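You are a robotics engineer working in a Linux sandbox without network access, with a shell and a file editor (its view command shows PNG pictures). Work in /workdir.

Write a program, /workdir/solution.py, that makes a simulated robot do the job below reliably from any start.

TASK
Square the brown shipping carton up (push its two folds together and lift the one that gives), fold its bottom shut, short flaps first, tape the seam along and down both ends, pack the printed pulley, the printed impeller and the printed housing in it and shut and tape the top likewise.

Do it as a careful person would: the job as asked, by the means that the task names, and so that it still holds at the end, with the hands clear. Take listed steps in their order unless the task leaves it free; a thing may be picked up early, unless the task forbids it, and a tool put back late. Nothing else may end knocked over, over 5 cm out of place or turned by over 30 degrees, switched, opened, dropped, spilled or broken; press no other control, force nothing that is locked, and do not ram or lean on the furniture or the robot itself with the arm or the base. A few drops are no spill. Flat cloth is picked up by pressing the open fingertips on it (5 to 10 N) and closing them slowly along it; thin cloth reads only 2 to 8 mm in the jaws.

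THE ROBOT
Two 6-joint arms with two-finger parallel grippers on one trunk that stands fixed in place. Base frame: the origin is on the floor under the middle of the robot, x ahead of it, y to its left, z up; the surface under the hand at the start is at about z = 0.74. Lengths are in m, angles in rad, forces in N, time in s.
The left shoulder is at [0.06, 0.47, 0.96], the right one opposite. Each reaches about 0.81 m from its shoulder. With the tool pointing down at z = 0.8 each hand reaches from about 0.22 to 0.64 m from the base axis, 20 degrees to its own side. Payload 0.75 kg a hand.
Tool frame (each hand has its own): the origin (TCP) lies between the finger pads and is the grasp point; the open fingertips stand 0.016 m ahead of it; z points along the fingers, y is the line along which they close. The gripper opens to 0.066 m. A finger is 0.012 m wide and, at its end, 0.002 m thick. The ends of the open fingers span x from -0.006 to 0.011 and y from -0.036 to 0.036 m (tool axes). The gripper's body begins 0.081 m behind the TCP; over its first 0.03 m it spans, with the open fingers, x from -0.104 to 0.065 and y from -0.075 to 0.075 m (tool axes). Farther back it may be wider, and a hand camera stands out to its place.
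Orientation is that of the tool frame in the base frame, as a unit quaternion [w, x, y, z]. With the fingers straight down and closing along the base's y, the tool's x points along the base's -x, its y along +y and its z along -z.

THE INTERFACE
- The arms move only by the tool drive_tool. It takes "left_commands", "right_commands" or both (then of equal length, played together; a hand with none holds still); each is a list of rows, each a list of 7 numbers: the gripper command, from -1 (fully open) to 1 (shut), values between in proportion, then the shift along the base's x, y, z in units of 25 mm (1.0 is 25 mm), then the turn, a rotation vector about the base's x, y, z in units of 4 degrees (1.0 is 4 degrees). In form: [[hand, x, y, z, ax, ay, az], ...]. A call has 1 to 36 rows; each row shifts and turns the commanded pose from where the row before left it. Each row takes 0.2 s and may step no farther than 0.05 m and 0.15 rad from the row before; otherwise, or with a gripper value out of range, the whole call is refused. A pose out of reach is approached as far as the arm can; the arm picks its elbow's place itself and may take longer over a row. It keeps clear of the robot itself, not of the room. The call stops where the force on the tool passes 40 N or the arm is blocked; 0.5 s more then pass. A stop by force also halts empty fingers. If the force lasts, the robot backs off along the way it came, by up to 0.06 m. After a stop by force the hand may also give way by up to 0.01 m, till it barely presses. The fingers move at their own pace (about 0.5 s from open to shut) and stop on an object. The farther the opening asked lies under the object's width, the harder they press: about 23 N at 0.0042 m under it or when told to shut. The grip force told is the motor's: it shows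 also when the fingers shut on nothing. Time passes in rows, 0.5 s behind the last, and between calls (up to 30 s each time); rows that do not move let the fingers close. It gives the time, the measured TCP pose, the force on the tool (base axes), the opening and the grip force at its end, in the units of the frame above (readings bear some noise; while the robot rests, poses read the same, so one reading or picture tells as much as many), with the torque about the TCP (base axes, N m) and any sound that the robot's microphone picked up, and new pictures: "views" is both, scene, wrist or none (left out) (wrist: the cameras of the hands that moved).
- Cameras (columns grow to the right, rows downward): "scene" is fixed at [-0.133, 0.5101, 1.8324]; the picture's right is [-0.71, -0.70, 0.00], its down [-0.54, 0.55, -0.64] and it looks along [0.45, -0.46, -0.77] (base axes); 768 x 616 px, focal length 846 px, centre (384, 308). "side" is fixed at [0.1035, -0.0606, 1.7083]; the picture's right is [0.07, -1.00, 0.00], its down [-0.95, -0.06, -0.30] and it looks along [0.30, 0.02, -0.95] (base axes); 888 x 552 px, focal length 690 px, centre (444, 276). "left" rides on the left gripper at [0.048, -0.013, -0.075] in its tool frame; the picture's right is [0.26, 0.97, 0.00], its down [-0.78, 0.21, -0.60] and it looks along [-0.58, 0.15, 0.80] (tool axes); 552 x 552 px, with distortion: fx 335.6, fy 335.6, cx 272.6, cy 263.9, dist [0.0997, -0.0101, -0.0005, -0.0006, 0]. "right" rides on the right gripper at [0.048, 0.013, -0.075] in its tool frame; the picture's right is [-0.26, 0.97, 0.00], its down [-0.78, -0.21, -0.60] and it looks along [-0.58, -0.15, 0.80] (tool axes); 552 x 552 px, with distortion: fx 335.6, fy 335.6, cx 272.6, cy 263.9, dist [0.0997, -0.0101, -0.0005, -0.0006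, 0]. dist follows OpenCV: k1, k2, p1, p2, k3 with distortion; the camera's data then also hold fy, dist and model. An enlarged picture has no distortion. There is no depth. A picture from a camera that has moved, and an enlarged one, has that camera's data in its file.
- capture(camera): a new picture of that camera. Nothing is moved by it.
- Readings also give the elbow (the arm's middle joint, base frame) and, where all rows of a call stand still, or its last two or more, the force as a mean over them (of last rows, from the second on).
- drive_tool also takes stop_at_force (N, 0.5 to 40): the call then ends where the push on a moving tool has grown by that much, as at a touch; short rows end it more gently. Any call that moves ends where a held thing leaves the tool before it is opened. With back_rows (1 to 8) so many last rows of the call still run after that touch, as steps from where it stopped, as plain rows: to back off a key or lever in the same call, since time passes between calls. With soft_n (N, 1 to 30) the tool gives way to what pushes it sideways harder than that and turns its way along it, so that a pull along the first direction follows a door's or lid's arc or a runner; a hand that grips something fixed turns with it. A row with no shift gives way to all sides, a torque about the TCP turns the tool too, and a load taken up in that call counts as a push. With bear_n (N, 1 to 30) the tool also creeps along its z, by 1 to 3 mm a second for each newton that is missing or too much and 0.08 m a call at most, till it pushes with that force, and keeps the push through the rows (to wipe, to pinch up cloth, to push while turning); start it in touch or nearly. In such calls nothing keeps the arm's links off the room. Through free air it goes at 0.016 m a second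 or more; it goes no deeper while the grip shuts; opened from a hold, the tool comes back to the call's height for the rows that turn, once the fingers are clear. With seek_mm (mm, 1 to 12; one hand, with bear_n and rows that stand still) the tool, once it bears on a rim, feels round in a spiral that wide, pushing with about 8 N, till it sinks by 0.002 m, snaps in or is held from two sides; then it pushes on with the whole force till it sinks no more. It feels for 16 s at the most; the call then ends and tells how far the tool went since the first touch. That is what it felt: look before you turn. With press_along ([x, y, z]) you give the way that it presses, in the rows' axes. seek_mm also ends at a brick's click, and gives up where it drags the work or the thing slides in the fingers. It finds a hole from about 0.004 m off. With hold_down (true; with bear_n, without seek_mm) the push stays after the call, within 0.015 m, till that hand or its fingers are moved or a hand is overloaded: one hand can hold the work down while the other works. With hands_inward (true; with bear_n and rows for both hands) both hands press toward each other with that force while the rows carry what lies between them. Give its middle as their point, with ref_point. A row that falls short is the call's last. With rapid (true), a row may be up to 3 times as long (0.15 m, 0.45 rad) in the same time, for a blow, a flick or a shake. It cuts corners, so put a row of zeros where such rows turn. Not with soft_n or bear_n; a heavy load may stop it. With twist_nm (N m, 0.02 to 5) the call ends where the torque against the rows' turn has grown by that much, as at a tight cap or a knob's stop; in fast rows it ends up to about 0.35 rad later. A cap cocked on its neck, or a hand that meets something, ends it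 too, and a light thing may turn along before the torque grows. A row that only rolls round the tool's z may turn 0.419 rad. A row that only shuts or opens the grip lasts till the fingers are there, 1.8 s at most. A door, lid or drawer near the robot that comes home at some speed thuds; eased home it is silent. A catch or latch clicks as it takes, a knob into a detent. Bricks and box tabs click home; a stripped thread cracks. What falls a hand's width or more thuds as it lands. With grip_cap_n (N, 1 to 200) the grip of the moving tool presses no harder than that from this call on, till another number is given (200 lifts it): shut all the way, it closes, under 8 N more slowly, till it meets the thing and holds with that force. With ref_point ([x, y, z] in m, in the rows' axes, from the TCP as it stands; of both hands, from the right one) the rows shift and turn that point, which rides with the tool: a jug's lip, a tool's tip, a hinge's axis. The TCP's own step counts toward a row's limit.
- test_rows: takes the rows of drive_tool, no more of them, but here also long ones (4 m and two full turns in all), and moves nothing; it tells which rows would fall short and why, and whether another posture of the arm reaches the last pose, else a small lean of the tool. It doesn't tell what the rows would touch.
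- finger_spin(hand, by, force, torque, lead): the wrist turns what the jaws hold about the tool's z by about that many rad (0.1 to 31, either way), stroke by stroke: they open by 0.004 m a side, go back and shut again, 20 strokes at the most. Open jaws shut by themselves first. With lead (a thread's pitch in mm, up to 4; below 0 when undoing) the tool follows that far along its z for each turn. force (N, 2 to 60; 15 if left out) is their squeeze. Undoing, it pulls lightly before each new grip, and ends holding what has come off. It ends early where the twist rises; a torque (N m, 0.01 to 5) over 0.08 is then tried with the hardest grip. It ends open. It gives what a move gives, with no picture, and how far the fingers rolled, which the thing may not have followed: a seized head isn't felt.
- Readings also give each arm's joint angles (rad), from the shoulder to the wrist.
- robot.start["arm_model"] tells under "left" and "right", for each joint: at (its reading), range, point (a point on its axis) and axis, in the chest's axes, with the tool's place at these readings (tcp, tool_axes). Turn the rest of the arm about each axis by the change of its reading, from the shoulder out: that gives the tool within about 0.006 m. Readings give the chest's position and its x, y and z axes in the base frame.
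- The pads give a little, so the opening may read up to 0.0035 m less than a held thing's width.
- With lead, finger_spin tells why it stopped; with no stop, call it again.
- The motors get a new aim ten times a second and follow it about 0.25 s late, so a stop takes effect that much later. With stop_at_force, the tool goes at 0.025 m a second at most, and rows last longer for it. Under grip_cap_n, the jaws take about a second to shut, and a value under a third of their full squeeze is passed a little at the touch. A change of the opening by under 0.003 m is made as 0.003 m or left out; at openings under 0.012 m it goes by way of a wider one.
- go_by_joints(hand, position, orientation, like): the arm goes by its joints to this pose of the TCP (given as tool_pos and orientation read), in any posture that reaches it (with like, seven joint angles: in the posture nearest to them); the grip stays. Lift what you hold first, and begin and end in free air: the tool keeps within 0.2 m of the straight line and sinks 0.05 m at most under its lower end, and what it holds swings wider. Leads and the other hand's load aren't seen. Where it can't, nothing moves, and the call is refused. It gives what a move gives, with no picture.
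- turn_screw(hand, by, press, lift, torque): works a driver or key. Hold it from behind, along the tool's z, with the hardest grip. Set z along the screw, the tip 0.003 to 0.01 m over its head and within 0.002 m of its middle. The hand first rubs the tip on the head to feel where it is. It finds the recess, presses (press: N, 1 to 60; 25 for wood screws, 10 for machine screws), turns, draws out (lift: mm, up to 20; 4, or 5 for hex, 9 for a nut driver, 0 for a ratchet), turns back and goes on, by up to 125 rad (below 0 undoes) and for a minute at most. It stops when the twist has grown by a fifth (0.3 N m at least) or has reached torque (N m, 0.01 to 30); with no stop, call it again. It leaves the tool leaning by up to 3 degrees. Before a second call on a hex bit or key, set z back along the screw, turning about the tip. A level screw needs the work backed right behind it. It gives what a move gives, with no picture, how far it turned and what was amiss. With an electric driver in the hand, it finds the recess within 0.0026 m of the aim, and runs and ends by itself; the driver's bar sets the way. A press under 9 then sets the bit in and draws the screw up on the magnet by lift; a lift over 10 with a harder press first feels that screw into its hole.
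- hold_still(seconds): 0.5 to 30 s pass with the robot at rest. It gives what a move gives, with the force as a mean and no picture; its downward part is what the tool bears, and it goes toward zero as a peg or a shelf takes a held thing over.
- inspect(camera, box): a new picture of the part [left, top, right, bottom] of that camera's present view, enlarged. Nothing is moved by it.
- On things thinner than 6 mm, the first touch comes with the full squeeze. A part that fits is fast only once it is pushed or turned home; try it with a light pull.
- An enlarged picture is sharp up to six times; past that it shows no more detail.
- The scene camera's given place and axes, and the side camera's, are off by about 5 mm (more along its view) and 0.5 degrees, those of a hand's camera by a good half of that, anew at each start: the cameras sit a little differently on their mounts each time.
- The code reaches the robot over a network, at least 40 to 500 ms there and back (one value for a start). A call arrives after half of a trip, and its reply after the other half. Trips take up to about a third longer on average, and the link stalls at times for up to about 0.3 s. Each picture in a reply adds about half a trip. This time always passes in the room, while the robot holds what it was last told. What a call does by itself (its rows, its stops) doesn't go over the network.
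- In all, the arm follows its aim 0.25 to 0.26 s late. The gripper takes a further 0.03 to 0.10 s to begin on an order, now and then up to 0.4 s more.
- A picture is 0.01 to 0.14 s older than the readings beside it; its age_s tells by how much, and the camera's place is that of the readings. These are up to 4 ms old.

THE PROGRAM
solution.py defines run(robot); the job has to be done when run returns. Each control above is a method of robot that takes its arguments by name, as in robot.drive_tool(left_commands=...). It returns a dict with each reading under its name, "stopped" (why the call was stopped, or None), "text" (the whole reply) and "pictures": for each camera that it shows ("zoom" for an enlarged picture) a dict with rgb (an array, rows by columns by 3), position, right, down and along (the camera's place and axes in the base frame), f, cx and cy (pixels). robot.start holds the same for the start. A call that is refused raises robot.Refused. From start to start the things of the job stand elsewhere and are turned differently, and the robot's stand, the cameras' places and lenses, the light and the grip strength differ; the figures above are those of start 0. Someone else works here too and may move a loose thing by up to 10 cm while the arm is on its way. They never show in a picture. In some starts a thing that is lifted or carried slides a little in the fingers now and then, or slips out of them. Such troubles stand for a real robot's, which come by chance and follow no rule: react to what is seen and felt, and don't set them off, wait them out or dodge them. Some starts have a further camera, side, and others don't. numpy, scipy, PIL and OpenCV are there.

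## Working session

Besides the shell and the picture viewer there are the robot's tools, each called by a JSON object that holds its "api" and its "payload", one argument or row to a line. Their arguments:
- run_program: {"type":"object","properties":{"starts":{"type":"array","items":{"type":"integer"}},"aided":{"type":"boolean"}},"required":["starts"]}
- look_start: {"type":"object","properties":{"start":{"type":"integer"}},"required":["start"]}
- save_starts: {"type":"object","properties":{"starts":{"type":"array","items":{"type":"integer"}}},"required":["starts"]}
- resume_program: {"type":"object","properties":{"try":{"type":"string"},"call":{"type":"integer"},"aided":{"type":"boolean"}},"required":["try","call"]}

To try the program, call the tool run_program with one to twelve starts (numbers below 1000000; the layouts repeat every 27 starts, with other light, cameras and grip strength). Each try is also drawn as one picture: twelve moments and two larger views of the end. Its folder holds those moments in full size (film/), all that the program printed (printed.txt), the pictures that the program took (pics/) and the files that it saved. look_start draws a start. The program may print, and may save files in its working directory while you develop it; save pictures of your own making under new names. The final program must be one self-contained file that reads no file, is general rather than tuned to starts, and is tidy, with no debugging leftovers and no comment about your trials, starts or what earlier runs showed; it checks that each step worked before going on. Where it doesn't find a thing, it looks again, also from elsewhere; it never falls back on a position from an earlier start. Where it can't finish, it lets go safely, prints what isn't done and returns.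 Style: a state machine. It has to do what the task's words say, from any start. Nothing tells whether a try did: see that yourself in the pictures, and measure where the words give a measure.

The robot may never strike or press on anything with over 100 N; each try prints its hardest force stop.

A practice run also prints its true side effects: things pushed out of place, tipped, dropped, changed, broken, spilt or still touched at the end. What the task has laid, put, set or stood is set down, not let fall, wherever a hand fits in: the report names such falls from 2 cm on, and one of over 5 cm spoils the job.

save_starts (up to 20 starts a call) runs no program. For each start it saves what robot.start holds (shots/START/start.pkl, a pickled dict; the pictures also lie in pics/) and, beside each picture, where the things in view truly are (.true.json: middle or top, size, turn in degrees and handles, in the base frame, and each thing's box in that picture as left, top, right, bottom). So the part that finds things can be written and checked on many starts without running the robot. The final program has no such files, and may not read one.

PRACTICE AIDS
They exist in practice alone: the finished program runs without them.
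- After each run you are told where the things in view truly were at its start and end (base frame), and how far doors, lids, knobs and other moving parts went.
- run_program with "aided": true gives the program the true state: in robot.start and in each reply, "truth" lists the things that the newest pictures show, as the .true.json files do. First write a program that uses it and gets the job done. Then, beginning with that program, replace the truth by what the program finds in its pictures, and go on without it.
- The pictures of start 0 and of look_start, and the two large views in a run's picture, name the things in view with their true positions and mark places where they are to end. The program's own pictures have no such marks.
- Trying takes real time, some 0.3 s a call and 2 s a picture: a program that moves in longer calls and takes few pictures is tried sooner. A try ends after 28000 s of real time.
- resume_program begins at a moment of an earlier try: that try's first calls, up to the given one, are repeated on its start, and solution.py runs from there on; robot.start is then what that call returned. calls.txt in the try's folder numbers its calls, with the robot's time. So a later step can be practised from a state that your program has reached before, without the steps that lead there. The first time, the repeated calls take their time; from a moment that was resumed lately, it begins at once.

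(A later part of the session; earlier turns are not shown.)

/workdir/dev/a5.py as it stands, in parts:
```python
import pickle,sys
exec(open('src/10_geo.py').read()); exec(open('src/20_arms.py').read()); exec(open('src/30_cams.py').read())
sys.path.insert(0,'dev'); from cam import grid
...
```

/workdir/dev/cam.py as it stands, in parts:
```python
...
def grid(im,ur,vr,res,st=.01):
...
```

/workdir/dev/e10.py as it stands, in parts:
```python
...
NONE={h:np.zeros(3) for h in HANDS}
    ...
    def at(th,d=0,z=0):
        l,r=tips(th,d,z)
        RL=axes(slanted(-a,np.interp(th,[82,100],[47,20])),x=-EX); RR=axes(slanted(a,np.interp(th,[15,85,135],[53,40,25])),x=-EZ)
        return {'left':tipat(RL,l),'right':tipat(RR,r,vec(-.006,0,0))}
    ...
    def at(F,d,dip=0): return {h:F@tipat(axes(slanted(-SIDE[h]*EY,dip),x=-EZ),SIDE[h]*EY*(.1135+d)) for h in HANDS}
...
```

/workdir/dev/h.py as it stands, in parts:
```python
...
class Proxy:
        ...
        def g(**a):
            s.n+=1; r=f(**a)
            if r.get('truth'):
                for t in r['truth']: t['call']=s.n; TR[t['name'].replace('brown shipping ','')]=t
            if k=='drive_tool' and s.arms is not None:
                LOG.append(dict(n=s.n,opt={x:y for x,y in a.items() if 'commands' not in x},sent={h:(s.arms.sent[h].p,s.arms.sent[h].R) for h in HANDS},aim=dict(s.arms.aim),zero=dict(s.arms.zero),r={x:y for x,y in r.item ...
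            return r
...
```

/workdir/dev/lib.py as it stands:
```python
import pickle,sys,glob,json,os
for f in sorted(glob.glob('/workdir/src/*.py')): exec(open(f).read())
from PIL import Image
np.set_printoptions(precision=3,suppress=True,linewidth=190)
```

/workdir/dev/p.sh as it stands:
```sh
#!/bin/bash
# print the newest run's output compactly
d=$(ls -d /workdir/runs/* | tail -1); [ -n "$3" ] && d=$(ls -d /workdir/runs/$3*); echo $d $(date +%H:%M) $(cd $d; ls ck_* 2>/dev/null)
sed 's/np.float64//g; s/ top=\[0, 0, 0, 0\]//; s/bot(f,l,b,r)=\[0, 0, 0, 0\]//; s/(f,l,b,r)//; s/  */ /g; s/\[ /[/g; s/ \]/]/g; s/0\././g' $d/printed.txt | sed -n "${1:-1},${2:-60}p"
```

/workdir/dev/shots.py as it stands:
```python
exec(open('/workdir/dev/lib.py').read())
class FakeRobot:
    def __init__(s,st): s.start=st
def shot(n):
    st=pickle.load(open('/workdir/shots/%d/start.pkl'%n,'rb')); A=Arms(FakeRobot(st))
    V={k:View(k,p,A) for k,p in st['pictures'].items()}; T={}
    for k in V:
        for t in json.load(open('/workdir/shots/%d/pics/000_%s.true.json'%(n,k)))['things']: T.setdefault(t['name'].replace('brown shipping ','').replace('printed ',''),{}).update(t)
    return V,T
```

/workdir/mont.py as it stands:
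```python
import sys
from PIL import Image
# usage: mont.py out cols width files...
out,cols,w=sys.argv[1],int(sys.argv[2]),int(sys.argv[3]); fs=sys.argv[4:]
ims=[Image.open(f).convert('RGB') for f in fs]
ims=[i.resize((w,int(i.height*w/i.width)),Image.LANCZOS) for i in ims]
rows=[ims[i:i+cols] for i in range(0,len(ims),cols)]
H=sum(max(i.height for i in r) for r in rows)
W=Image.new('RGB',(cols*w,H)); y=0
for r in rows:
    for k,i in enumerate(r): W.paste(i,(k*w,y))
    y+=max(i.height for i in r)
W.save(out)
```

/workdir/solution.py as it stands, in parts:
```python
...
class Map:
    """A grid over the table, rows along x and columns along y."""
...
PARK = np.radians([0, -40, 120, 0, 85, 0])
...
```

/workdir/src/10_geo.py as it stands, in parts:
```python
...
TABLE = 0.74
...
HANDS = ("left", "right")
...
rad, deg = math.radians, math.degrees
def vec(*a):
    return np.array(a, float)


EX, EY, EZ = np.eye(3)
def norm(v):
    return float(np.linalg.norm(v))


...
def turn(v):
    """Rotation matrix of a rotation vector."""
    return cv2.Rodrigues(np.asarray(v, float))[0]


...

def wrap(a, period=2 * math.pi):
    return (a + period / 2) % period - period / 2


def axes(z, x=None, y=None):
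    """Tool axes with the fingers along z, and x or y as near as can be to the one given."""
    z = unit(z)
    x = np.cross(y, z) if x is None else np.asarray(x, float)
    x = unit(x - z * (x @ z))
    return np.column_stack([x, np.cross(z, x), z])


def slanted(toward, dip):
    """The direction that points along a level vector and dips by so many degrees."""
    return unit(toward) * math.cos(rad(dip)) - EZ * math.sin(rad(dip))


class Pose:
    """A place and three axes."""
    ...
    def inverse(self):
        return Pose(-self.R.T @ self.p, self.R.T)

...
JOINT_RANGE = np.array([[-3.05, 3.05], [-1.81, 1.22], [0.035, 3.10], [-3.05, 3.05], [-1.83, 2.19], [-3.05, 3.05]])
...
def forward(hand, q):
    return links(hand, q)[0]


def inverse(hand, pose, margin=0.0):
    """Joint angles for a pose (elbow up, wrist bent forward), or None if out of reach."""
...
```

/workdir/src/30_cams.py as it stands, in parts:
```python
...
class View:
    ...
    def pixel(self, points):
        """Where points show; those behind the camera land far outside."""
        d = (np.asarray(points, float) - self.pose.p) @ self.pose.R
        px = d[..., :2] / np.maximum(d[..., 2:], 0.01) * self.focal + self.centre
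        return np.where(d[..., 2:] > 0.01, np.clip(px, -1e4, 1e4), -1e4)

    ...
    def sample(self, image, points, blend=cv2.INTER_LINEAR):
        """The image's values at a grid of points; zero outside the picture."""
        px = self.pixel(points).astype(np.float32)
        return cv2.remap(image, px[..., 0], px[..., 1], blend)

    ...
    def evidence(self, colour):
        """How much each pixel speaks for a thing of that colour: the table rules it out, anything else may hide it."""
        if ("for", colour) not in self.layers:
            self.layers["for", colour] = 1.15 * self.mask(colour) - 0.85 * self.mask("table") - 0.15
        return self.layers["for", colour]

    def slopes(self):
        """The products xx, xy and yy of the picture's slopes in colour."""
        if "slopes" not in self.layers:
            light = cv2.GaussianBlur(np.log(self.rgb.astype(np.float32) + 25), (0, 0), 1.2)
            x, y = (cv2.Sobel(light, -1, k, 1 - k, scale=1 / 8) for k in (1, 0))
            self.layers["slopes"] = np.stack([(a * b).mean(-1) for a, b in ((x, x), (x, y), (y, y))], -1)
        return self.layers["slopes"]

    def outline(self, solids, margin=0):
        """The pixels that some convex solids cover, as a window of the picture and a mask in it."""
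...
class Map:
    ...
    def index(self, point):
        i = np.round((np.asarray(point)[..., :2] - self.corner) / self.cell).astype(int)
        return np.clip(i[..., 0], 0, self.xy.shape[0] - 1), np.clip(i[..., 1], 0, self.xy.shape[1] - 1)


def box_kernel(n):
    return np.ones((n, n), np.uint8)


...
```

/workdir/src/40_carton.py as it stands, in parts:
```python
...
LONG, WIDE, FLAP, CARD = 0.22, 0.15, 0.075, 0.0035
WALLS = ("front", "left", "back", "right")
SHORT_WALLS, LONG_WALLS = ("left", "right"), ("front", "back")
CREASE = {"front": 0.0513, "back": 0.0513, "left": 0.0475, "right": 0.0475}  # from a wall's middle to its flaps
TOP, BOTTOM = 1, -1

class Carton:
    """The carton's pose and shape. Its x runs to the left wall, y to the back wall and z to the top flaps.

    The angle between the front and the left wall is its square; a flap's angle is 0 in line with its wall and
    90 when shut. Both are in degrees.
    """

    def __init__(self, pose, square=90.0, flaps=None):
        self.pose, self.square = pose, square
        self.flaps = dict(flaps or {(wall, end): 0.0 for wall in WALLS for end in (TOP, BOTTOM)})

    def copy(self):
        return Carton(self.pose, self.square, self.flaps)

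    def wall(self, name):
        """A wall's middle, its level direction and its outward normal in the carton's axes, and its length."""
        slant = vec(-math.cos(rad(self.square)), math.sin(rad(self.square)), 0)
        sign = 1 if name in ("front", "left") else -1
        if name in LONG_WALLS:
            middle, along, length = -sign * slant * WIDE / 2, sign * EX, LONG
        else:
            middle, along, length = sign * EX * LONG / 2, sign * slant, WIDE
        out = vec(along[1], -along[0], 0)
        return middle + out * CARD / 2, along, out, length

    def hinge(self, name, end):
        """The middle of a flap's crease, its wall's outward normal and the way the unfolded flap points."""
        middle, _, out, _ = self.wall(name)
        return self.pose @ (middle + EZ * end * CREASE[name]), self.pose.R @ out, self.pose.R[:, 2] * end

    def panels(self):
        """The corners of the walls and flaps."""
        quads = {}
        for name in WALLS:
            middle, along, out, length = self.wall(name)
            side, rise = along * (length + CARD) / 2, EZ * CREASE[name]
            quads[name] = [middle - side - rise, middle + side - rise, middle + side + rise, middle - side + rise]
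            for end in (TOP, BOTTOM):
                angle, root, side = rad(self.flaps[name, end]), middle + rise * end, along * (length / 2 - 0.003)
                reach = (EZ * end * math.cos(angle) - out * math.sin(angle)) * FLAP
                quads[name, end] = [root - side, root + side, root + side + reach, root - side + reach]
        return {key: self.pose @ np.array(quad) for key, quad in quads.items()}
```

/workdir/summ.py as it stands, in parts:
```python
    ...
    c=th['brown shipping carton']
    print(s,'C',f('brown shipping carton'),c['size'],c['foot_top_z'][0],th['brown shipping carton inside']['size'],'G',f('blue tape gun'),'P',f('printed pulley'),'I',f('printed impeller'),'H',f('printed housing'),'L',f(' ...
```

```bash
cd /workdir && python - <<'E'
s=open('src/40_carton.py').read()
a=s.index('class Carton:')
s=s[:a]+'''class Carton:
    """The carton's place and shape. Its x runs to the left wall, y to the back wall and z to the top flaps.

    It rests with one end up (TOP or BOTTOM), or lies with a wall down. The angle between the front and the left
    wall is its square; a flap's angle is 0 in line with its wall and 90 when shut. Both are in degrees.
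    """

    def __init__(self, rest, place, yaw, square=90.0, flaps=None):
        self.rest, self.yaw, self.square = rest, yaw, square
        self.flaps = dict(flaps or {(wall, end): 0.0 for wall in WALLS for end in (TOP, BOTTOM)})
        if rest in WALLS:
            middle, along, out, _ = self.wall(rest)
            R, height = np.array([along, np.cross(-out, along), -out]), middle @ out + CARD / 2
        else:
            R = np.diag([1.0, rest, rest])
            height = max(CREASE[wall] + max(FLAP * math.cos(rad(self.flaps[wall, -rest])), CARD / 2) for wall in WALLS)
        self.pose = Pose(vec(place[0], place[1], TABLE + height), turn(EZ * yaw) @ R)

    def but(self, **changes):
        """A copy with some things changed."""
        flaps = {**self.flaps, **changes.pop("flaps", {})}
        return Carton(**{"rest": self.rest, "place": self.pose.p, "yaw": self.yaw, "square": self.square, **changes},
                      flaps=flaps)

    def moved(self, motion):
        """The carton as it comes to rest after this motion."""
        pose = motion @ self.pose
        downs = {**{wall: self.wall(wall)[2] for wall in WALLS}, TOP: -EZ, BOTTOM: EZ}
        rest = min(downs, key=lambda key: pose.R[2] @ downs[key])
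        along = pose.R @ (self.wall(rest)[1] if rest in WALLS else EX)
        return self.but(rest=rest, place=pose.p, yaw=bearing(along))

    def wall(self, name):
        """A wall's middle, its level direction and its outward normal in the carton's axes, and its length."""
        slant = vec(-math.cos(rad(self.square)), math.sin(rad(self.square)), 0)
        sign = 1 if name in ("front", "left") else -1
        if name in LONG_WALLS:
            middle, along, length = -sign * slant * WIDE / 2, sign * EX, LONG
        else:
            middle, along, length = sign * EX * LONG / 2, sign * slant, WIDE
        out = vec(along[1], -along[0], 0)
        return middle + out * CARD / 2, along, out, length

    def hinge(self, name):
        """The middle of the crease of a wall's upper flap, and the wall's outward normal."""
        middle, _, out, _ = self.wall(name)
        return self.pose @ (middle + EZ * self.rest * CREASE[name]), self.pose.R @ out

    def facing(self, walls):
        """Which of two opposite walls faces which hand."""
        return dict(zip(HANDS, sorted(walls, key=lambda wall: -self.pose.R[1] @ self.wall(wall)[2])))

    def upper(self, walls):
        """The angles of these walls' upper flaps."""
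        return [self.flaps[wall, self.rest] for wall in walls]

    def panels(self):
        """The corners of the walls and flaps: for each wall the wall itself, its top flap and its bottom flap."""
        quads = []
        for name in WALLS:
            middle, along, out, length = self.wall(name)
            side, rise = along * (length + CARD) / 2, EZ * CREASE[name]
            quads.append([middle - side - rise, middle + side - rise, middle + side + rise, middle - side + rise])
            for end in (TOP, BOTTOM):
                angle, root, side = rad(self.flaps[name, end]), middle + rise * end, along * (length / 2 - 0.003)
                reach = (EZ * end * math.cos(angle) - out * math.sin(angle)) * FLAP
                quads.append([root - side, root + side, root + side + reach, root - side + reach])
        return self.pose @ np.array(quads)

    def apart(self, other):
        """The farthest that a corner of the walls lies from its like."""
        return float(np.linalg.norm(self.panels()[::3] - other.panels()[::3], axis=-1).max())


'''
open('src/40_carton.py','w').write(s)
s=open('src/10_geo.py').read()
s=s.replace('''def wrap(a''','''def bearing(v):
    return math.atan2(v[1], v[0])


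def level(v):
    return vec(v[0], v[1], 0)


def wrap(a''')
open('src/10_geo.py','w').write(s)
E
cat > src/50_sight.py <<'E'
# ------------------------------------------------------------------- sight


def cylinder(u, v, radius, low, high):
    ring = np.linspace(0, 2 * math.pi, 20, endpoint=False)
    return np.array([[u + radius * math.cos(t), v + radius * math.sin(t), z] for z in (low, high) for t in ring])


def block(us, vs, zs):
    return np.array([[u, v, z] for u in us for v in vs for z in zs])


# A shape gives, for each colour, convex solids in the thing's own axes, with the origin on its underside.
PARTS = {"pulley": {"red": [cylinder(0, 0, 0.026, 0, 0.02), cylinder(0, 0, 0.01, 0, 0.03)]},
         "impeller": {"navy": [cylinder(0, 0, 0.0265, 0, 0.024)]},
         "housing": {"yellow": [block((-0.03, 0.03), (-0.02, 0.02), (0, 0.034)),
                                block((-0.038, 0.038), (-0.022, 0.022), (0, 0.003))]}}
ON_EDGE = Pose(vec(0, 0.013, 0.026), turn(EX * math.pi / 2))
GUN = {"orange": [cylinder(0.0355, 0.009, 0.054, 0.004, 0.053)],
       "blue": [cylinder(0.0355, 0.009, 0.037, 0.05, 0.054), block((-0.153, -0.033), (-0.0285, -0.0085), (0.014, 0.044))]}
WORKTOP = Map(0.005, (0.14, 0.72), (-0.8, 0.66))


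def placed(x, y, yaw, z=TABLE):
    return Pose(vec(x, y, z), turn(EZ * yaw))


def climb(score, values, steps, halvings=4):
    """Seeks the highest score near the given values, one value at a time and in ever smaller steps."""
    values = np.array(values, float)
    best = score(values)
    for k in range(halvings + 1):
        before = -math.inf
        while best > before:
            before = best
            for step in np.concatenate([np.diag(steps), -np.diag(steps)]) / 2 ** k:
                while (trial := score(values + step)) > best + 1e-6:
                    values, best = values + step, trial
    return best, values


def cover(views, shape, pose):
    """The evidence under a shape's outlines."""
    total = 0.0
    for view in views:
        for colour, solids in shape.items():
            window, mask = view.outline([pose @ solid for solid in solids])
            total += float((view.evidence(colour)[window] * mask).sum())
    return total


def likeness(views, shape, pose):
    """From 0 to 1: how well the two best views show the shape's colours inside its outlines and not around them."""
    marks = [0.0, 0.0]
    for view in views:
        inside = around = area = 0.0
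        for colour, solids in shape.items():
            halo = 1 + int(0.012 * view.focal[0] / norm(pose.p - view.pose.p))
            window, mask = view.outline([pose @ solid for solid in solids], halo)
            seen = view.mask(colour)[window]
            inside += (seen * mask).sum()
            around += (seen * (cv2.dilate(mask, box_kernel(2 * halo + 1)) - mask)).sum()
            area += mask.sum()
        marks.append((inside - around) / (area + 60))
    return float(np.mean(sorted(marks)[-2:]))


def spots(views, colour, z, radius, count, grid=WORKTOP):
    """The places where the views, laid over each other at that height, show most of a colour."""
    points = grid.at(z)
    votes = sum(view.sample(view.evidence(colour), points) for view in views)
    votes = cv2.GaussianBlur(votes, (0, 0), 0.5 * radius / grid.cell)
    found = []
    for _ in range(count):
        found.append(grid.xy[np.unravel_index(votes.argmax(), votes.shape)])
        votes[np.linalg.norm(grid.xy - found[-1], axis=-1) < 2.5 * radius] = -1e3
    return found


def around(place, reach):
    return Map(0.005, (place[0] - reach, place[0] + reach), (place[1] - reach, place[1] + reach))


def fit_shape(views, shape, places, yaws, z=TABLE):
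    """The best pose of a shape that lies at one of the places, and its likeness."""
    fits = []
    for place in places:
        def score(values):
            return cover(views, shape, placed(*values, z))

        start = max((climb(score, [*place[:2], yaw], [0.008, 0.008, 0], 0) for yaw in yaws), key=lambda fit: fit[0])
        pose = placed(*climb(score, start[1], [0.004, 0.004, 0.16 if len(yaws) > 1 else 0], 3)[1], z)
        fits.append((pose, likeness(views, shape, pose)))
    return max(fits, key=lambda fit: fit[1])


def find_part(views, name, grid=WORKTOP, z=TABLE):
    """A part's pose, with its y along the line on which to grip it, and whether any line will do; or None."""
    shape, yaws = PARTS[name], np.radians([0, 30, 60, 90, 120, 150])
    (colour, solids), = shape.items()
    places = spots(views, colour, z + 0.018, 0.025, 4 if grid is WORKTOP else 2, grid)
    pose, mark = fit_shape(views, shape, places, yaws if name == "housing" else [0], z)
    if name != "housing" and mark < 0.75:
        edge, edge_mark = fit_shape(views, {colour: [ON_EDGE @ solid for solid in solids]}, places, yaws, z)
        if edge_mark > max(mark + 0.1, 0.5):
            return edge, False
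    return (pose, name != "housing") if mark > 0.4 else None


def find_gun(views, grid=WORKTOP):
    """The pose of the tape gun as it lies on the table, or None."""
    hub = vec(0.0355, 0.009, 0)
    shape = {colour: [solid - hub for solid in solids] for colour, solids in GUN.items()}
    places = spots(views, "blue", TABLE + 0.053, 0.04, 4, grid)
    pose, mark = fit_shape(views, shape, places, np.radians(np.arange(0, 360, 15)))
    return pose - pose.R @ hub if mark > 0.3 else None


EDGE_STEPS = (np.arange(10) + 0.5) / 10


def carton_score(views, carton, edges=True):
    """How well the carton's outline covers brown, and how well its edges lie on edges of the pictures."""
    quads = carton.panels()
    total = cover(views, {"brown": quads}, Pose(np.zeros(3), np.eye(3)))
    if not edges:
        return total
    weights = np.ones((len(WALLS), 3, 4))
    weights[:, 0] = 0, 1, 0, 0
    weights[:, 1:, 0] = [[min(abs(carton.flaps[wall, end]) / 40, 1) for end in (TOP, BOTTOM)] for wall in WALLS]
    first, last = quads.reshape(-1, 3), np.roll(quads, -1, 1).reshape(-1, 3)
    points = first[:, None] + (last - first)[:, None] * EDGE_STEPS[:, None]
    origin, u, v = quads[:, 0], quads[:, 1] - quads[:, 0], quads[:, 3] - quads[:, 0]
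    dual = np.linalg.inv(np.stack([u, v, np.cross(u, v)], -1))
    local = np.einsum("qij,eskj->eski".replace("k", "q"), dual, points[:, :, None] - origin)
    for view in views:
        eye = np.einsum("qij,qj->qi", dual, view.pose.p - origin)
        share = local[..., 2] / (local[..., 2] - eye[:, 2] + 1e-12)
        hit = local[..., :2] + share[..., None] * (eye[:, :2] - local[..., :2])
        hidden = ((share > 0.004) & (share < 1) & (np.abs(hit - 0.5) < 0.49).all(-1)).any(-1)
        dx, dy = (view.pixel(last) - view.pixel(first)).T[..., None]
        length = np.hypot(dx, dy) + 1e-6
        xx, xy, yy = np.moveaxis(view.sample(view.slopes(), points), -1, 0)
        across = np.sqrt(np.maximum(xx * dy * dy - 2 * xy * dx * dy + yy * dx * dx, 0)) / length
        marks = (np.tanh(across / 0.04) - 0.3) * (~hidden & (xx > 0)) * np.minimum(length, 500)
        total += 0.8 * float(weights.ravel() @ marks.sum(-1))
    return total


def fit_carton(views, carton, shape=True, edges=True):
    """Fits the carton's place and, if asked, its square and its upper flaps, starting from the one given."""
    keys = [(wall, carton.rest) for wall in WALLS] if shape and carton.rest not in WALLS else []

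    def build(values):
        return carton.but(place=values[:2], yaw=values[2], square=float(np.clip(values[3], 2, 135)),
                          flaps=dict(zip(keys, values[4:])))

    def rough(values):
        return carton_score(views, build(values), False)

    def fine(values):
        return carton_score(views, build(values))

    values = vec(*carton.pose.p[:2], carton.yaw, carton.square, *(carton.flaps[key] for key in keys))
    steps = vec(0.004, 0.004, 0.04, 4 * shape, *[4] * len(keys))
    best, values = climb(rough, values, steps * (np.arange(len(steps)) < 4) * 4, 2)
    if edges:
        for _ in range(2):
            for i in range(4, len(values)):
                trials = [np.where(np.arange(len(values)) == i, angle, values) for angle in range(-90, 130, 3)]
                values = max(trials + [values], key=fine)
            best, values = climb(fine, values, steps, 3)
    return best, build(values)


def carton_likeness(views, carton):
    return likeness(views, {"brown": list(carton.panels() - carton.pose.p)}, Pose(carton.pose.p, np.eye(3)))


E
cat > /tmp/a.py <<'E'
exec(open('/workdir/dev/shots.py').read())
import time
for n in range(int(sys.argv[1]),int(sys.argv[2])):
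    V,T=shot(n); W=list(V.values()); t0=time.time(); out=[]
    for p in PARTS:
        r=find_part(W,p)
        if r is None: out.append(p[:3]+' NONE'+str(T.get(p,{}).get('centre'))); continue
        P,any_=r; out.append('%s %s %.2f%s'%(p[:3],np.round((P.p[:2]-T[p]['centre'][:2])*1e3).astype(int) if p in T else P.p[:2],likeness(W,PARTS[p],P),'' if any_ else ' y%d'%deg(wrap(bearing(P.R[:,0])-rad(T.get(p,{}).get('yaw',0)),math.pi))))
    G=find_gun(W); g=T.get('blue tape gun')
    out.append('gun '+('NONE' if G is None else '%s %d %.2f'%((np.round((G.p[:2]-g['centre'][:2])*1e3).astype(int),deg(bearing(G.R[:,0]))-g['yaw'],likeness(W,GUN,G)) if g else (G.p[:2],deg(bearing(G.R[:,0])),likeness(W,GUN,G)))))
    print(n,*out,'%.1fs'%(time.time()-t0),sep=' | ')
E
(python /tmp/a.py 0 14 > /tmp/o1 &  python /tmp/a.py 14 27 > /tmp/o2; wait); cat /tmp/o1 /tmp/o2 | sed 's/0\././g; s/  */ /g; s/\[ /[/g'
```

```text
0 | pul [-1 3] .58 | imp [7 -566] .56 | hou [-2 2] .68 y0 | gun [-1 -3] -6 .42 | 1.8s
1 | pul [-2 23] .59 | imp [5 21] .62 | hou [2 8] .41 y7 | gun NONE | 2.1s
2 | pul [-9 9] .52 y57 | imp [-1 9] .75 | hou [-3 7] .76 y-1 | gun [.452 -.467] -2 .47 | 1.9s
3 | pul [5 -4] .63 | imp [-2 0] .58 | hou [5 -4] .78 y-1 | gun [.528 -.561] 2 .48 | 1.8s
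4 | pul [-7 3] .63 | imp [-4 -1] .62 | hou [-7 0] .69 y1 | gun [.437 -.45 ] 16 .62 | 1.8s
5 | pul [0 1] .58 | imp [-10 14] .55 | hou [-7 9] .56 y-9 | gun NONE | 1.9s
6 | pul [-2 8] .75 | imp [-3 5] .71 | hou [-1 1] .64 y-2 | gun [.57 -.665] 9 .49 | 1.8s
7 | pul [8 -13] .78 | imp [2 -7] .67 | hou [3 -12] .78 y0 | gun [0 -11] 0 .41 | 1.5s
8 | pul [-4 11] .54 | imp [-7 7] .55 | hou [-9 0] .61 y0 | gun [4 2] 0 .50 | 1.7s
9 | pul [-5 3] .84 | imp [-4 2] .72 | hou [-3 1] .79 y0 | gun [-2 -1] 0 .51 | 1.5s
10 | pul [10 4] .79 | imp [9 7] .72 | hou [11 6] .66 y-2 | gun [.521 -.505] -2 .52 | 1.6s
11 | pul [4 20] .60 | imp [4 20] .59 | hou [5 23] .46 y0 | gun [.501 -.486] 0 .60 | 1.8s
12 | pul [3 -17] .61 y-86 | imp [2 -18] .55 | hou [3 -8] .57 y-19 | gun [.471 -.465] -107 .43 | 1.5s
13 | pul [0 1] .83 | imp [1 0] .69 | hou [2 3] .83 y0 | gun [.453 -.451] -5 .49 | 1.4s
14 | pul [-6 -4] .78 | imp [-5 -18] .64 | hou [-5 -7] .80 y0 | gun [.468 -.412] -4 .60 | 1.9s
15 | pul [33 24] .46 | imp NONE[.585, .117, .754] | hou [1 -4] .69 y1 | gun [.421 -.49 ] 8 .47 | 2.0s
16 | pul [-4 -5] .73 | imp [-2 -2] .76 | hou [-5 -5] .71 y0 | gun NONE | 1.9s
17 | pul [10 7] .75 | imp [13 -5] .58 | hou [9 2] .77 y0 | gun [.523 -.404] -81 .44 | 1.5s
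18 | pul [-7 -2] .81 | imp [-6 -1] .71 | hou [-6 -3] .73 y0 | gun [1 -8] 9 .34 | 2.0s
19 | pul [-11 -14] .61 | imp [-6 3] .73 | hou [-6 -3] .71 y4 | gun NONE | 2.0s
20 | pul [2 -6] .49 | imp NONE[.344, .138, .754] | hou NONE[.474, .144, .757] | gun NONE | 1.8s
21 | pul [5 1] .92 | imp [4 3] .74 | hou [7 0] .85 y2 | gun [.501 -.357] 5 .52 | 1.6s
22 | pul [-12 -5] .48 | imp [231 -623] .58 | hou [1 -11] .52 y-5 | gun [9 7] -8 .31 | 2.0s
23 | pul [2 -2] .62 | imp [114 -666] .51 | hou [9 0] .73 y0 | gun NONE | 1.9s
24 | pul [4 -1] .55 | imp [-2 -2] .71 | hou [-7 5] .69 y-2 | gun [.493 -.594] 10 .54 | 1.7s
25 | pul [3 7] .69 | imp [4 0] .73 | hou [3 1] .71 y6 | gun NONE | 1.9s
26 | pul [4 7] .85 | imp [3 3] .69 | hou [2 4] .62 y2 | gun [.535 -.512] 121 .47 | 1.3s
```

```bash
cd /workdir && cat > /tmp/a.py <<'E'
exec(open('/workdir/dev/shots.py').read())
o=[]
for n in range(39):
    V,T=shot(n); o.append('%d sc%s f%d si%s'%(n,V['scene'].pose.p.round(2),V['scene'].focal[0],V['side'].pose.p.round(2)))
for i in range(0,39,3): print(' | '.join(o[i:i+3]))
for h in HANDS: print(forward(h,PARK).p)
E
python /tmp/a.py | sed 's/0\././g; s/  */ /g; s/\[ /[/g'
```

```text
0 sc[-.13 .51 1.83] f846 si[.1 -.06 1.71] | 1 sc[.34 -.71 1.4 ] f708 si[.11 .17 1.71] | 2 sc[-.14 .41 1.38] f846 si[.06 -.15 1.68]
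3 sc[-.1 .33 1.46] f846 si[.05 -.08 2.05] | 4 sc[.11 -.73 1.37] f771 si[.04 -.11 2.06] | 5 sc[. .54 1.88] f846 si[.15 -.14 1.73]
6 sc[.08 -.85 1.35] f652 si[.17 -.09 1.73] | 7 sc[-.04 .27 1.52] f846 si[-.11 -.21 2. ] | 8 sc[-.09 .25 1.45] f825 si[.1 -.22 2.05]
9 sc[.09 .37 1.54] f738 si[-. -.31 2.01] | 10 sc[.33 -.73 1.46] f677 si[.61 -.13 1.75] | 11 sc[.31 -.7 1.49] f725 si[.1 -.32 2.07]
12 sc[.14 -.71 1.45] f659 si[.27 -.06 1.75] | 13 sc[.15 -.74 1.38] f777 si[.56 .05 1.72] | 14 sc[.29 -.68 1.4 ] f786 si[.2 .09 1.71]
15 sc[.15 -.76 1.36] f762 si[-.02 .19 2.07] | 16 sc[.24 .45 1.52] f711 si[.67 -.08 1.7 ] | 17 sc[.27 -.54 1.65] f723 si[.55 .12 1.81]
18 sc[.68 .2 1.57] f781 si[.04 -.07 1.67] | 19 sc[.74 .4 1.57] f740 si[-.06 .13 2.02] | 20 sc[.75 .36 1.48] f751 si[-.1 -.03 2.02]
21 sc[-.14 .49 1.38] f815 si[.17 .09 1.71] | 22 sc[-.02 -1.01 1.78] f846 si[.08 -.32 1.76] | 23 sc[.78 .26 1.55] f809 si[.18 -.11 1.72]
24 sc[.01 -.98 1.74] f846 si[.28 -.17 1.81] | 25 sc[.63 .55 1.35] f797 si[.18 -.04 1.72] | 26 sc[.29 -.72 1.47] f832 si[-.03 -.15 2.01]
27 sc[.3 -.53 1.6 ] f683 si[.53 .02 1.75] | 28 sc[.15 -.59 1.5 ] f712 si[.58 -.09 1.76] | 29 sc[.22 -.51 1.59] f777 si[.18 .22 1.67]
30 sc[.16 .61 1.31] f846 si[.19 .04 1.71] | 31 sc[.63 .42 1.55] f788 si[.16 -.02 1.73] | 32 sc[.13 -.74 1.4 ] f756 si[.55 -.03 2.08]
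33 sc[.05 -.82 1.37] f709 si[-.04 -.22 2.04] | 34 sc[.27 -1.07 1.65] f846 si[.19 -.34 1.71] | 35 sc[.25 -.84 1.36] f686 si[.1 -.28 1.68]
36 sc[.23 -.7 1.45] f710 si[.18 -.07 1.72] | 37 sc[.29 -.72 1.47] f674 si[.5 -.01 1.77] | 38 sc[.23 -1. 1.66] f846 si[.16 .13 1.74]
[.26 .47 1.087]
[.26 -.47 1.087]
```

```bash
cd /workdir && dev/p.sh 1 40 044 | cut -c1-170; dev/p.sh 1 40 042 | cut -c1-170
```

```text
/workdir/runs/044_start15 18:38 ck_174_far.pkl
 (.145, -.05, -17, 0, 0) side .000 [143. 8. -6.] .0219 [-.13, .29, .0] []
 (.1255, -.05, -17, -3, 0) side .000 [127. 5. -52.] .0219 [-.24, -.83, .0] []
 (.1255, -.04, -17, -3, 1) side .000 [122. 7. -41.] .0219 [.17, -.55, -.02] []
 (.1255, -.04, -17, -4, 1) side .000 [12. 8. -35.] .0219 [.23, -.78, .0] ['rip']
wall #163 roller [121 3 -35] al -15 F [0 -5 -11] gap .0219 (7.0, 92) (array([.378, -.029, .866]), [90, 90]) ['rip']
 (.1255, -.03, -17, -4, 2) side .000 [12. 1. -21.] .0219 [.18, -.78, .03] []
 (.1255, -.02, -17, -4, 2) side .000 [119. 1. -12.] .0219 [.17, -.82, .04] ['rip']
 (.1255, -.01, -17, -4, 2) side .000 [117. 14. 1.] .0219 [-.05, -.7, .1] ['rip']
 (.1255, 0, -17, -4, 2) side .000 [108. 19. 1.] .0219 [-.08, -.41, .02] []
 (.0975, .012, -13, -1, -5) side -.005 [88. 11. 11.] .0219 [.13, -.12, -.07] ['rip']
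on top #170 roller [88 7 11] al -12 F [4 4 7] gap .0219 (8.0, 91) (array([.378, -.029, .866]), [90, 90]) ['rip']
 (.085, .012, -10, -1.5, -8) side -.003 [78. 1. 11.] .0219 [.0, -.14, .04] []
 (.075, .012, -10, -1.5, -8) side .000 [71. -2. 11.] .0219 [-.09, .08, .03] ['rip']
 (.065, .012, -10, -1.5, -8) side .001 [63. 1. 11.] .0219 [-.22, -.08, .16] []
 (.055, .012, -10, -1.5, -8) side .002 [52. 1. 12.] .0219 [-.12, -.05, .17] ['rip']
/workdir/runs/042_start15 18:38 ck_181_tape3.pkl ck_184_cut.pkl ck_188_away.pkl ck_203_back.pkl ck_213_peek.pkl
 (-.1455, -.014, -58, 0, 0) side .002 [-142. -1. -12.] .0219 [-.09, .48, .08] []
 (-.1255, -.014, -58, 2.5, -.5) side .002 [-127. -2. -1.] .0219 [.01, .83, -.05] []
 (-.1255, -.02, -58, 5.5, -1) side .002 [-121. -3. -16.] .0221 [-.01, 1.03, .0] ['rip']
 (-.1255, -.05, -58, 5, 0) side .002 [-12. -2. -42.] .0221 [.09, .76, -.24] ['rip']
down #181 roller [-120 3 -42] al -60 F [-6 0 0] gap .0221 (.0, 90) (array([.378, -.029, .866]), [90, 90]) ['rip']
-53 []
-48 []
-43 ['snap']
away #188 roller [-150 4 -46] al -44 F [1 -9 -5] gap .0224 (.0, 90) (array([.378, -.029, .866]), [90, 90]) []
over #197 roller [179 -492 -131] al -42 F [1 0 -1] gap .0219 (6.0, 48) (array([.378, -.029, .866]), [90, 90]) []
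down #198 t=308 r p[.436 -.501 .907] miss[0 0 0] F[0 0 0] stopped in row 3 (right hand): the held thing left the tool; the commanded pose is now the measured one
taped #213 C[.378 -.03 .866] x[1. .04 .] z[. -. -1.] sq=88 bot=[90, 93, 90, 92] top=[1, 0, 1, 0]
```

```bash
cd /workdir && cat > /tmp/a.py <<'E'
exec(open('/workdir/dev/lib.py').read())
import builtins
JOINT_RANGE[5]=[-4,4]
for g in [(.42,-.45,11),(.45,-.467,-2),(.53,-.56,2),(.42,-.47,23),(.57,-.665,9),(.54,-.58,-3),(.41,-.46,25),(.40,-.5,15),(.42,-.38,4),(.5,-.357,5),(.47,-.41,-4),(.49,-.594,10),(.36,-.55,0),(.62,-.4,0)]:
    G=placed(g[0],g[1],rad(g[2])); o=[]
    for dip in(90,65,52):
        q=inverse('right',G@Pose(vec(-.052,-.0185,.024),axes(slanted(EX,dip),y=-EY))); o.append(None if q is None else np.degrees(q).round().astype(int))
    print(g,*o)
E
python /tmp/a.py | sed 's/0\././g; s/  */ /g; s/\[ /[/g'
```

```text
(.42, -.45, 11) [-1 20 129 0 31 168] [-6 16 146 133 10 31] [-9 21 153 156 32 4]
(.45, -.467, -2) [-2 23 124 0 34 180] None None
(.53, -.56, 2) [-15 34 100 0 46 163] [-19 28 120 44 12 117] [-21 28 128 129 18 31]
(.42, -.47, 23) [-7 21 127 0 32 150] [-16 18 142 90 16 54] [-23 22 147 122 31 15]
(.57, -.665, 9) [-26 46 76 0 58 145] [-32 38 97 34 30 112] [-35 38 104 73 27 72]
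(.54, -.58, -3) [-16 36 97 0 47 167] [-19 29 118 36 12 130] [-21 29 126 135 16 30]
(.41, -.46, 25) [-5 20 129 0 31 150] [-15 17 144 92 16 50] [-22 21 149 122 32 13]
(.4, -.5, 15) [-12 19 132 0 30 153] [-21 16 147 103 15 43] [-28 21 152 130 33 9]
(.42, -.38, 4) [12 20 128 0 31 -172] [15 16 146 -145 8 -25] [18 21 153 -164 32 -3]
(.5, -.357, 5) [13 30 109 0 41 -172] [15 24 128 -52 5 -119] [17 25 136 -159 20 -11]
(.47, -.41, -4) [7 25 118 0 36 -169] [11 20 137 -101 6 -66] [13 23 144 -155 26 -9]
(.49, -.594, 10) [-22 31 106 0 43 148] [-29 26 123 55 19 90] [-34 28 129 103 26 39]
(.36, -.55, 0) [-22 15 139 0 26 158] [-31 13 154 126 16 24] [-38 20 160 142 38 0]
(.62, -.4, 0) [6 46 76 0 58 -174] [7 36 102 -10 18 -164] [8 35 111 -130 6 -44]
```

```bash
cd /workdir && cat > /tmp/a.py <<'E'
exec(open('/workdir/dev/lib.py').read())
def dense(us,vs,zs,n=6): return block(np.linspace(*us,n),np.linspace(*vs,n),np.linspace(*zs,n))
def hp(g):
    F=[block((-w,0,w),(-y,y),(z,)) for z in np.linspace(.016,-.045,7) for w,y in[(np.interp(-z,[0,.045],[.006,.025]),g/2+np.interp(-z,[-.016,.045],[.002,.033]))]]
    return dict(fing=np.vstack(F),rail=dense((-.022,.022),(-.078,.078),(-.075,-.11)),cam=dense((.035,.065),(-.025,.025),(-.07,-.1)),box=dense((-.11,-.05),(-.021,.021),(-.085,-.14)))
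def dist(P,Q):
    o,u,v=Q[:,0],Q[:,1]-Q[:,0],Q[:,3]-Q[:,0]; d=P[:,None]-o
    a=np.clip((d*u).sum(-1)/(u*u).sum(-1),0,1); b=np.clip((d*v).sum(-1)/(v*v).sum(-1),0,1)
    return np.linalg.norm(d-a[...,None]*u-b[...,None]*v,axis=-1).min()-CARD/2
fl={(w,BOTTOM):90 for w in WALLS}; fl.update({(w,TOP):(-45 if w in LONG_WALLS else 0) for w in WALLS})
Q=Carton(TOP,(0,0),0,90,fl).panels()
for dip in(80,75,70,65,60):
  for z in(.775,.782):
    for al,lat in((0,-.025),(0,-.035),(.028,-.035),(.028,-.042)):
        P=Pose(vec(al,lat,z),axes(slanted(-EY,dip),x=-EZ)); H=hp(.06)
        print(dip,z,al,lat,*['%s %d'%(k,min(dist((P+EZ*h)@v,Q) for h in(0,.01,.02,.04,.06,.08))*1e3) for k,v in H.items()],end=' | ')
    print()
E
python /tmp/a.py | sed 's/0\././g; s/fing/f/g; s/rail/r/g; s/cam/c/g; s/box/b/g'
```

```text
80 .775 0 -.025 f 11 r 32 c 21 b 0 | 80 .775 0 -.035 f 11 r 32 c 31 b 0 | 80 .775 .028 -.035 f 10 r 4 c 31 b 0 | 80 .775 .028 -.042 f 10 r 4 c 38 b 0 | 
80 .782 0 -.025 f 18 r 32 c 22 b 0 | 80 .782 0 -.035 f 18 r 32 c 32 b 0 | 80 .782 .028 -.035 f 17 r 4 c 32 b 0 | 80 .782 .028 -.042 f 16 r 4 c 39 b 0 | 
75 .775 0 -.025 f 11 r 31 c 13 b 4 | 75 .775 0 -.035 f 11 r 31 c 23 b 0 | 75 .775 .028 -.035 f 10 r 3 c 23 b 0 | 75 .775 .028 -.042 f 10 r 3 c 30 b -1 | 
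75 .782 0 -.025 f 18 r 31 c 15 b 9 | 75 .782 0 -.035 f 18 r 31 c 25 b 2 | 75 .782 .028 -.035 f 17 r 3 c 25 b 2 | 75 .782 .028 -.042 f 17 r 3 c 31 b 0 | 
70 .775 0 -.025 f 11 r 31 c 5 b 16 | 70 .775 0 -.035 f 11 r 31 c 14 b 9 | 70 .775 .028 -.035 f 10 r 3 c 14 b 9 | 70 .775 .028 -.042 f 10 r 3 c 21 b 4 | 
70 .782 0 -.025 f 18 r 31 c 7 b 21 | 70 .782 0 -.035 f 18 r 31 c 17 b 14 | 70 .782 .028 -.035 f 17 r 3 c 17 b 14 | 70 .782 .028 -.042 f 17 r 3 c 23 b 9 | 
65 .775 0 -.025 f 11 r 32 c -1 b 28 | 65 .775 0 -.035 f 11 r 32 c 8 b 20 | 65 .775 .028 -.035 f 10 r 4 c 8 b 20 | 65 .775 .028 -.042 f 10 r 4 c 15 b 16 | 
65 .782 0 -.025 f 18 r 32 c 0 b 33 | 65 .782 0 -.035 f 18 r 32 c 8 b 25 | 65 .782 .028 -.035 f 17 r 4 c 8 b 25 | 65 .782 .028 -.042 f 17 r 4 c 15 b 20 | 
60 .775 0 -.025 f 11 r 29 c -1 b 39 | 60 .775 0 -.035 f 11 r 32 c 3 b 32 | 60 .775 .028 -.035 f 10 r 4 c 3 b 32 | 60 .775 .028 -.042 f 10 r 4 c 10 b 27 | 
60 .782 0 -.025 f 18 r 32 c -1 b 44 | 60 .782 0 -.035 f 18 r 32 c 3 b 37 | 60 .782 .028 -.035 f 17 r 4 c 3 b 37 | 60 .782 .028 -.042 f 17 r 4 c 10 b 32 | 
```

```bash
cd /workdir
ls runs/042_start15/pics | head -40 | tr '\n' ' '; ls runs/038_start15/pics runs/036_start15/pics runs/037_start15/pics| tr '\n' ' '; python mont.py /tmp/m.png 3 520 runs/042_start15/ov_197.png runs/042_start15/ov_202.png runs/042_start15/ov_203.png
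```

```text
217_zoom.json 217_zoom.png 224_side.json 224_side.png 225_zoom.json 225_zoom.png 232_scene.json 232_scene.png 233_zoom.json 233_zoom.png 243_zoom.json 243_zoom.png 248_zoom.json 248_zoom.png 249_right.json 249_right.png 252_right.json 252_right.png 257_side.json 257_side.png 258_scene.json 258_scene.png 259_left.json 259_left.png 260_right.json 260_right.png runs/036_start15/pics: 174_side.json 174_side.png 182_scene.json 182_scene.png 183_zoom.json 183_zoom.png 184_side.json 184_side.png 185_zoom.json 185_zoom.png 189_zoom.json 189_zoom.png 190_zoom.json 190_zoom.png  runs/037_start15/pics: 192_zoom.json 192_zoom.png 197_scene.json 197_scene.png 198_zoom.json 198_zoom.png 201_zoom.json 201_zoom.png 210_left.json 210_left.png 211_zoom.json 211_zoom.png 215_zoom.json 215_zoom.png 217_zoom.json 217_zoom.png 220_zoom.json 220_zoom.png 222_zoom.json 222_zoom.png 224_zoom.json 224_zoom.png 226_zoom.json 226_zoom.png 228_zoom.json 228_zoom.png 231_zoom.json 231_zoom.png  runs/038_start15/pics: 193_zoom.json 193_zoom.png 202_scene.json 202_scene.png 203_zoom.json 203_zoom.png 209_zoom.json 209_zoom.png 214_zoom.json 214_zoom.png 216_zoom.json 216_zoom.png 219_zoom.json 219_zoom.png 221_zoom.json 221_zoom.png 223_zoom.json 223_zoom.png 225_zoom.json 225_zoom.png 228_zoom.json 228_zoom.png 231_zoom.json 231_zoom.png 
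```

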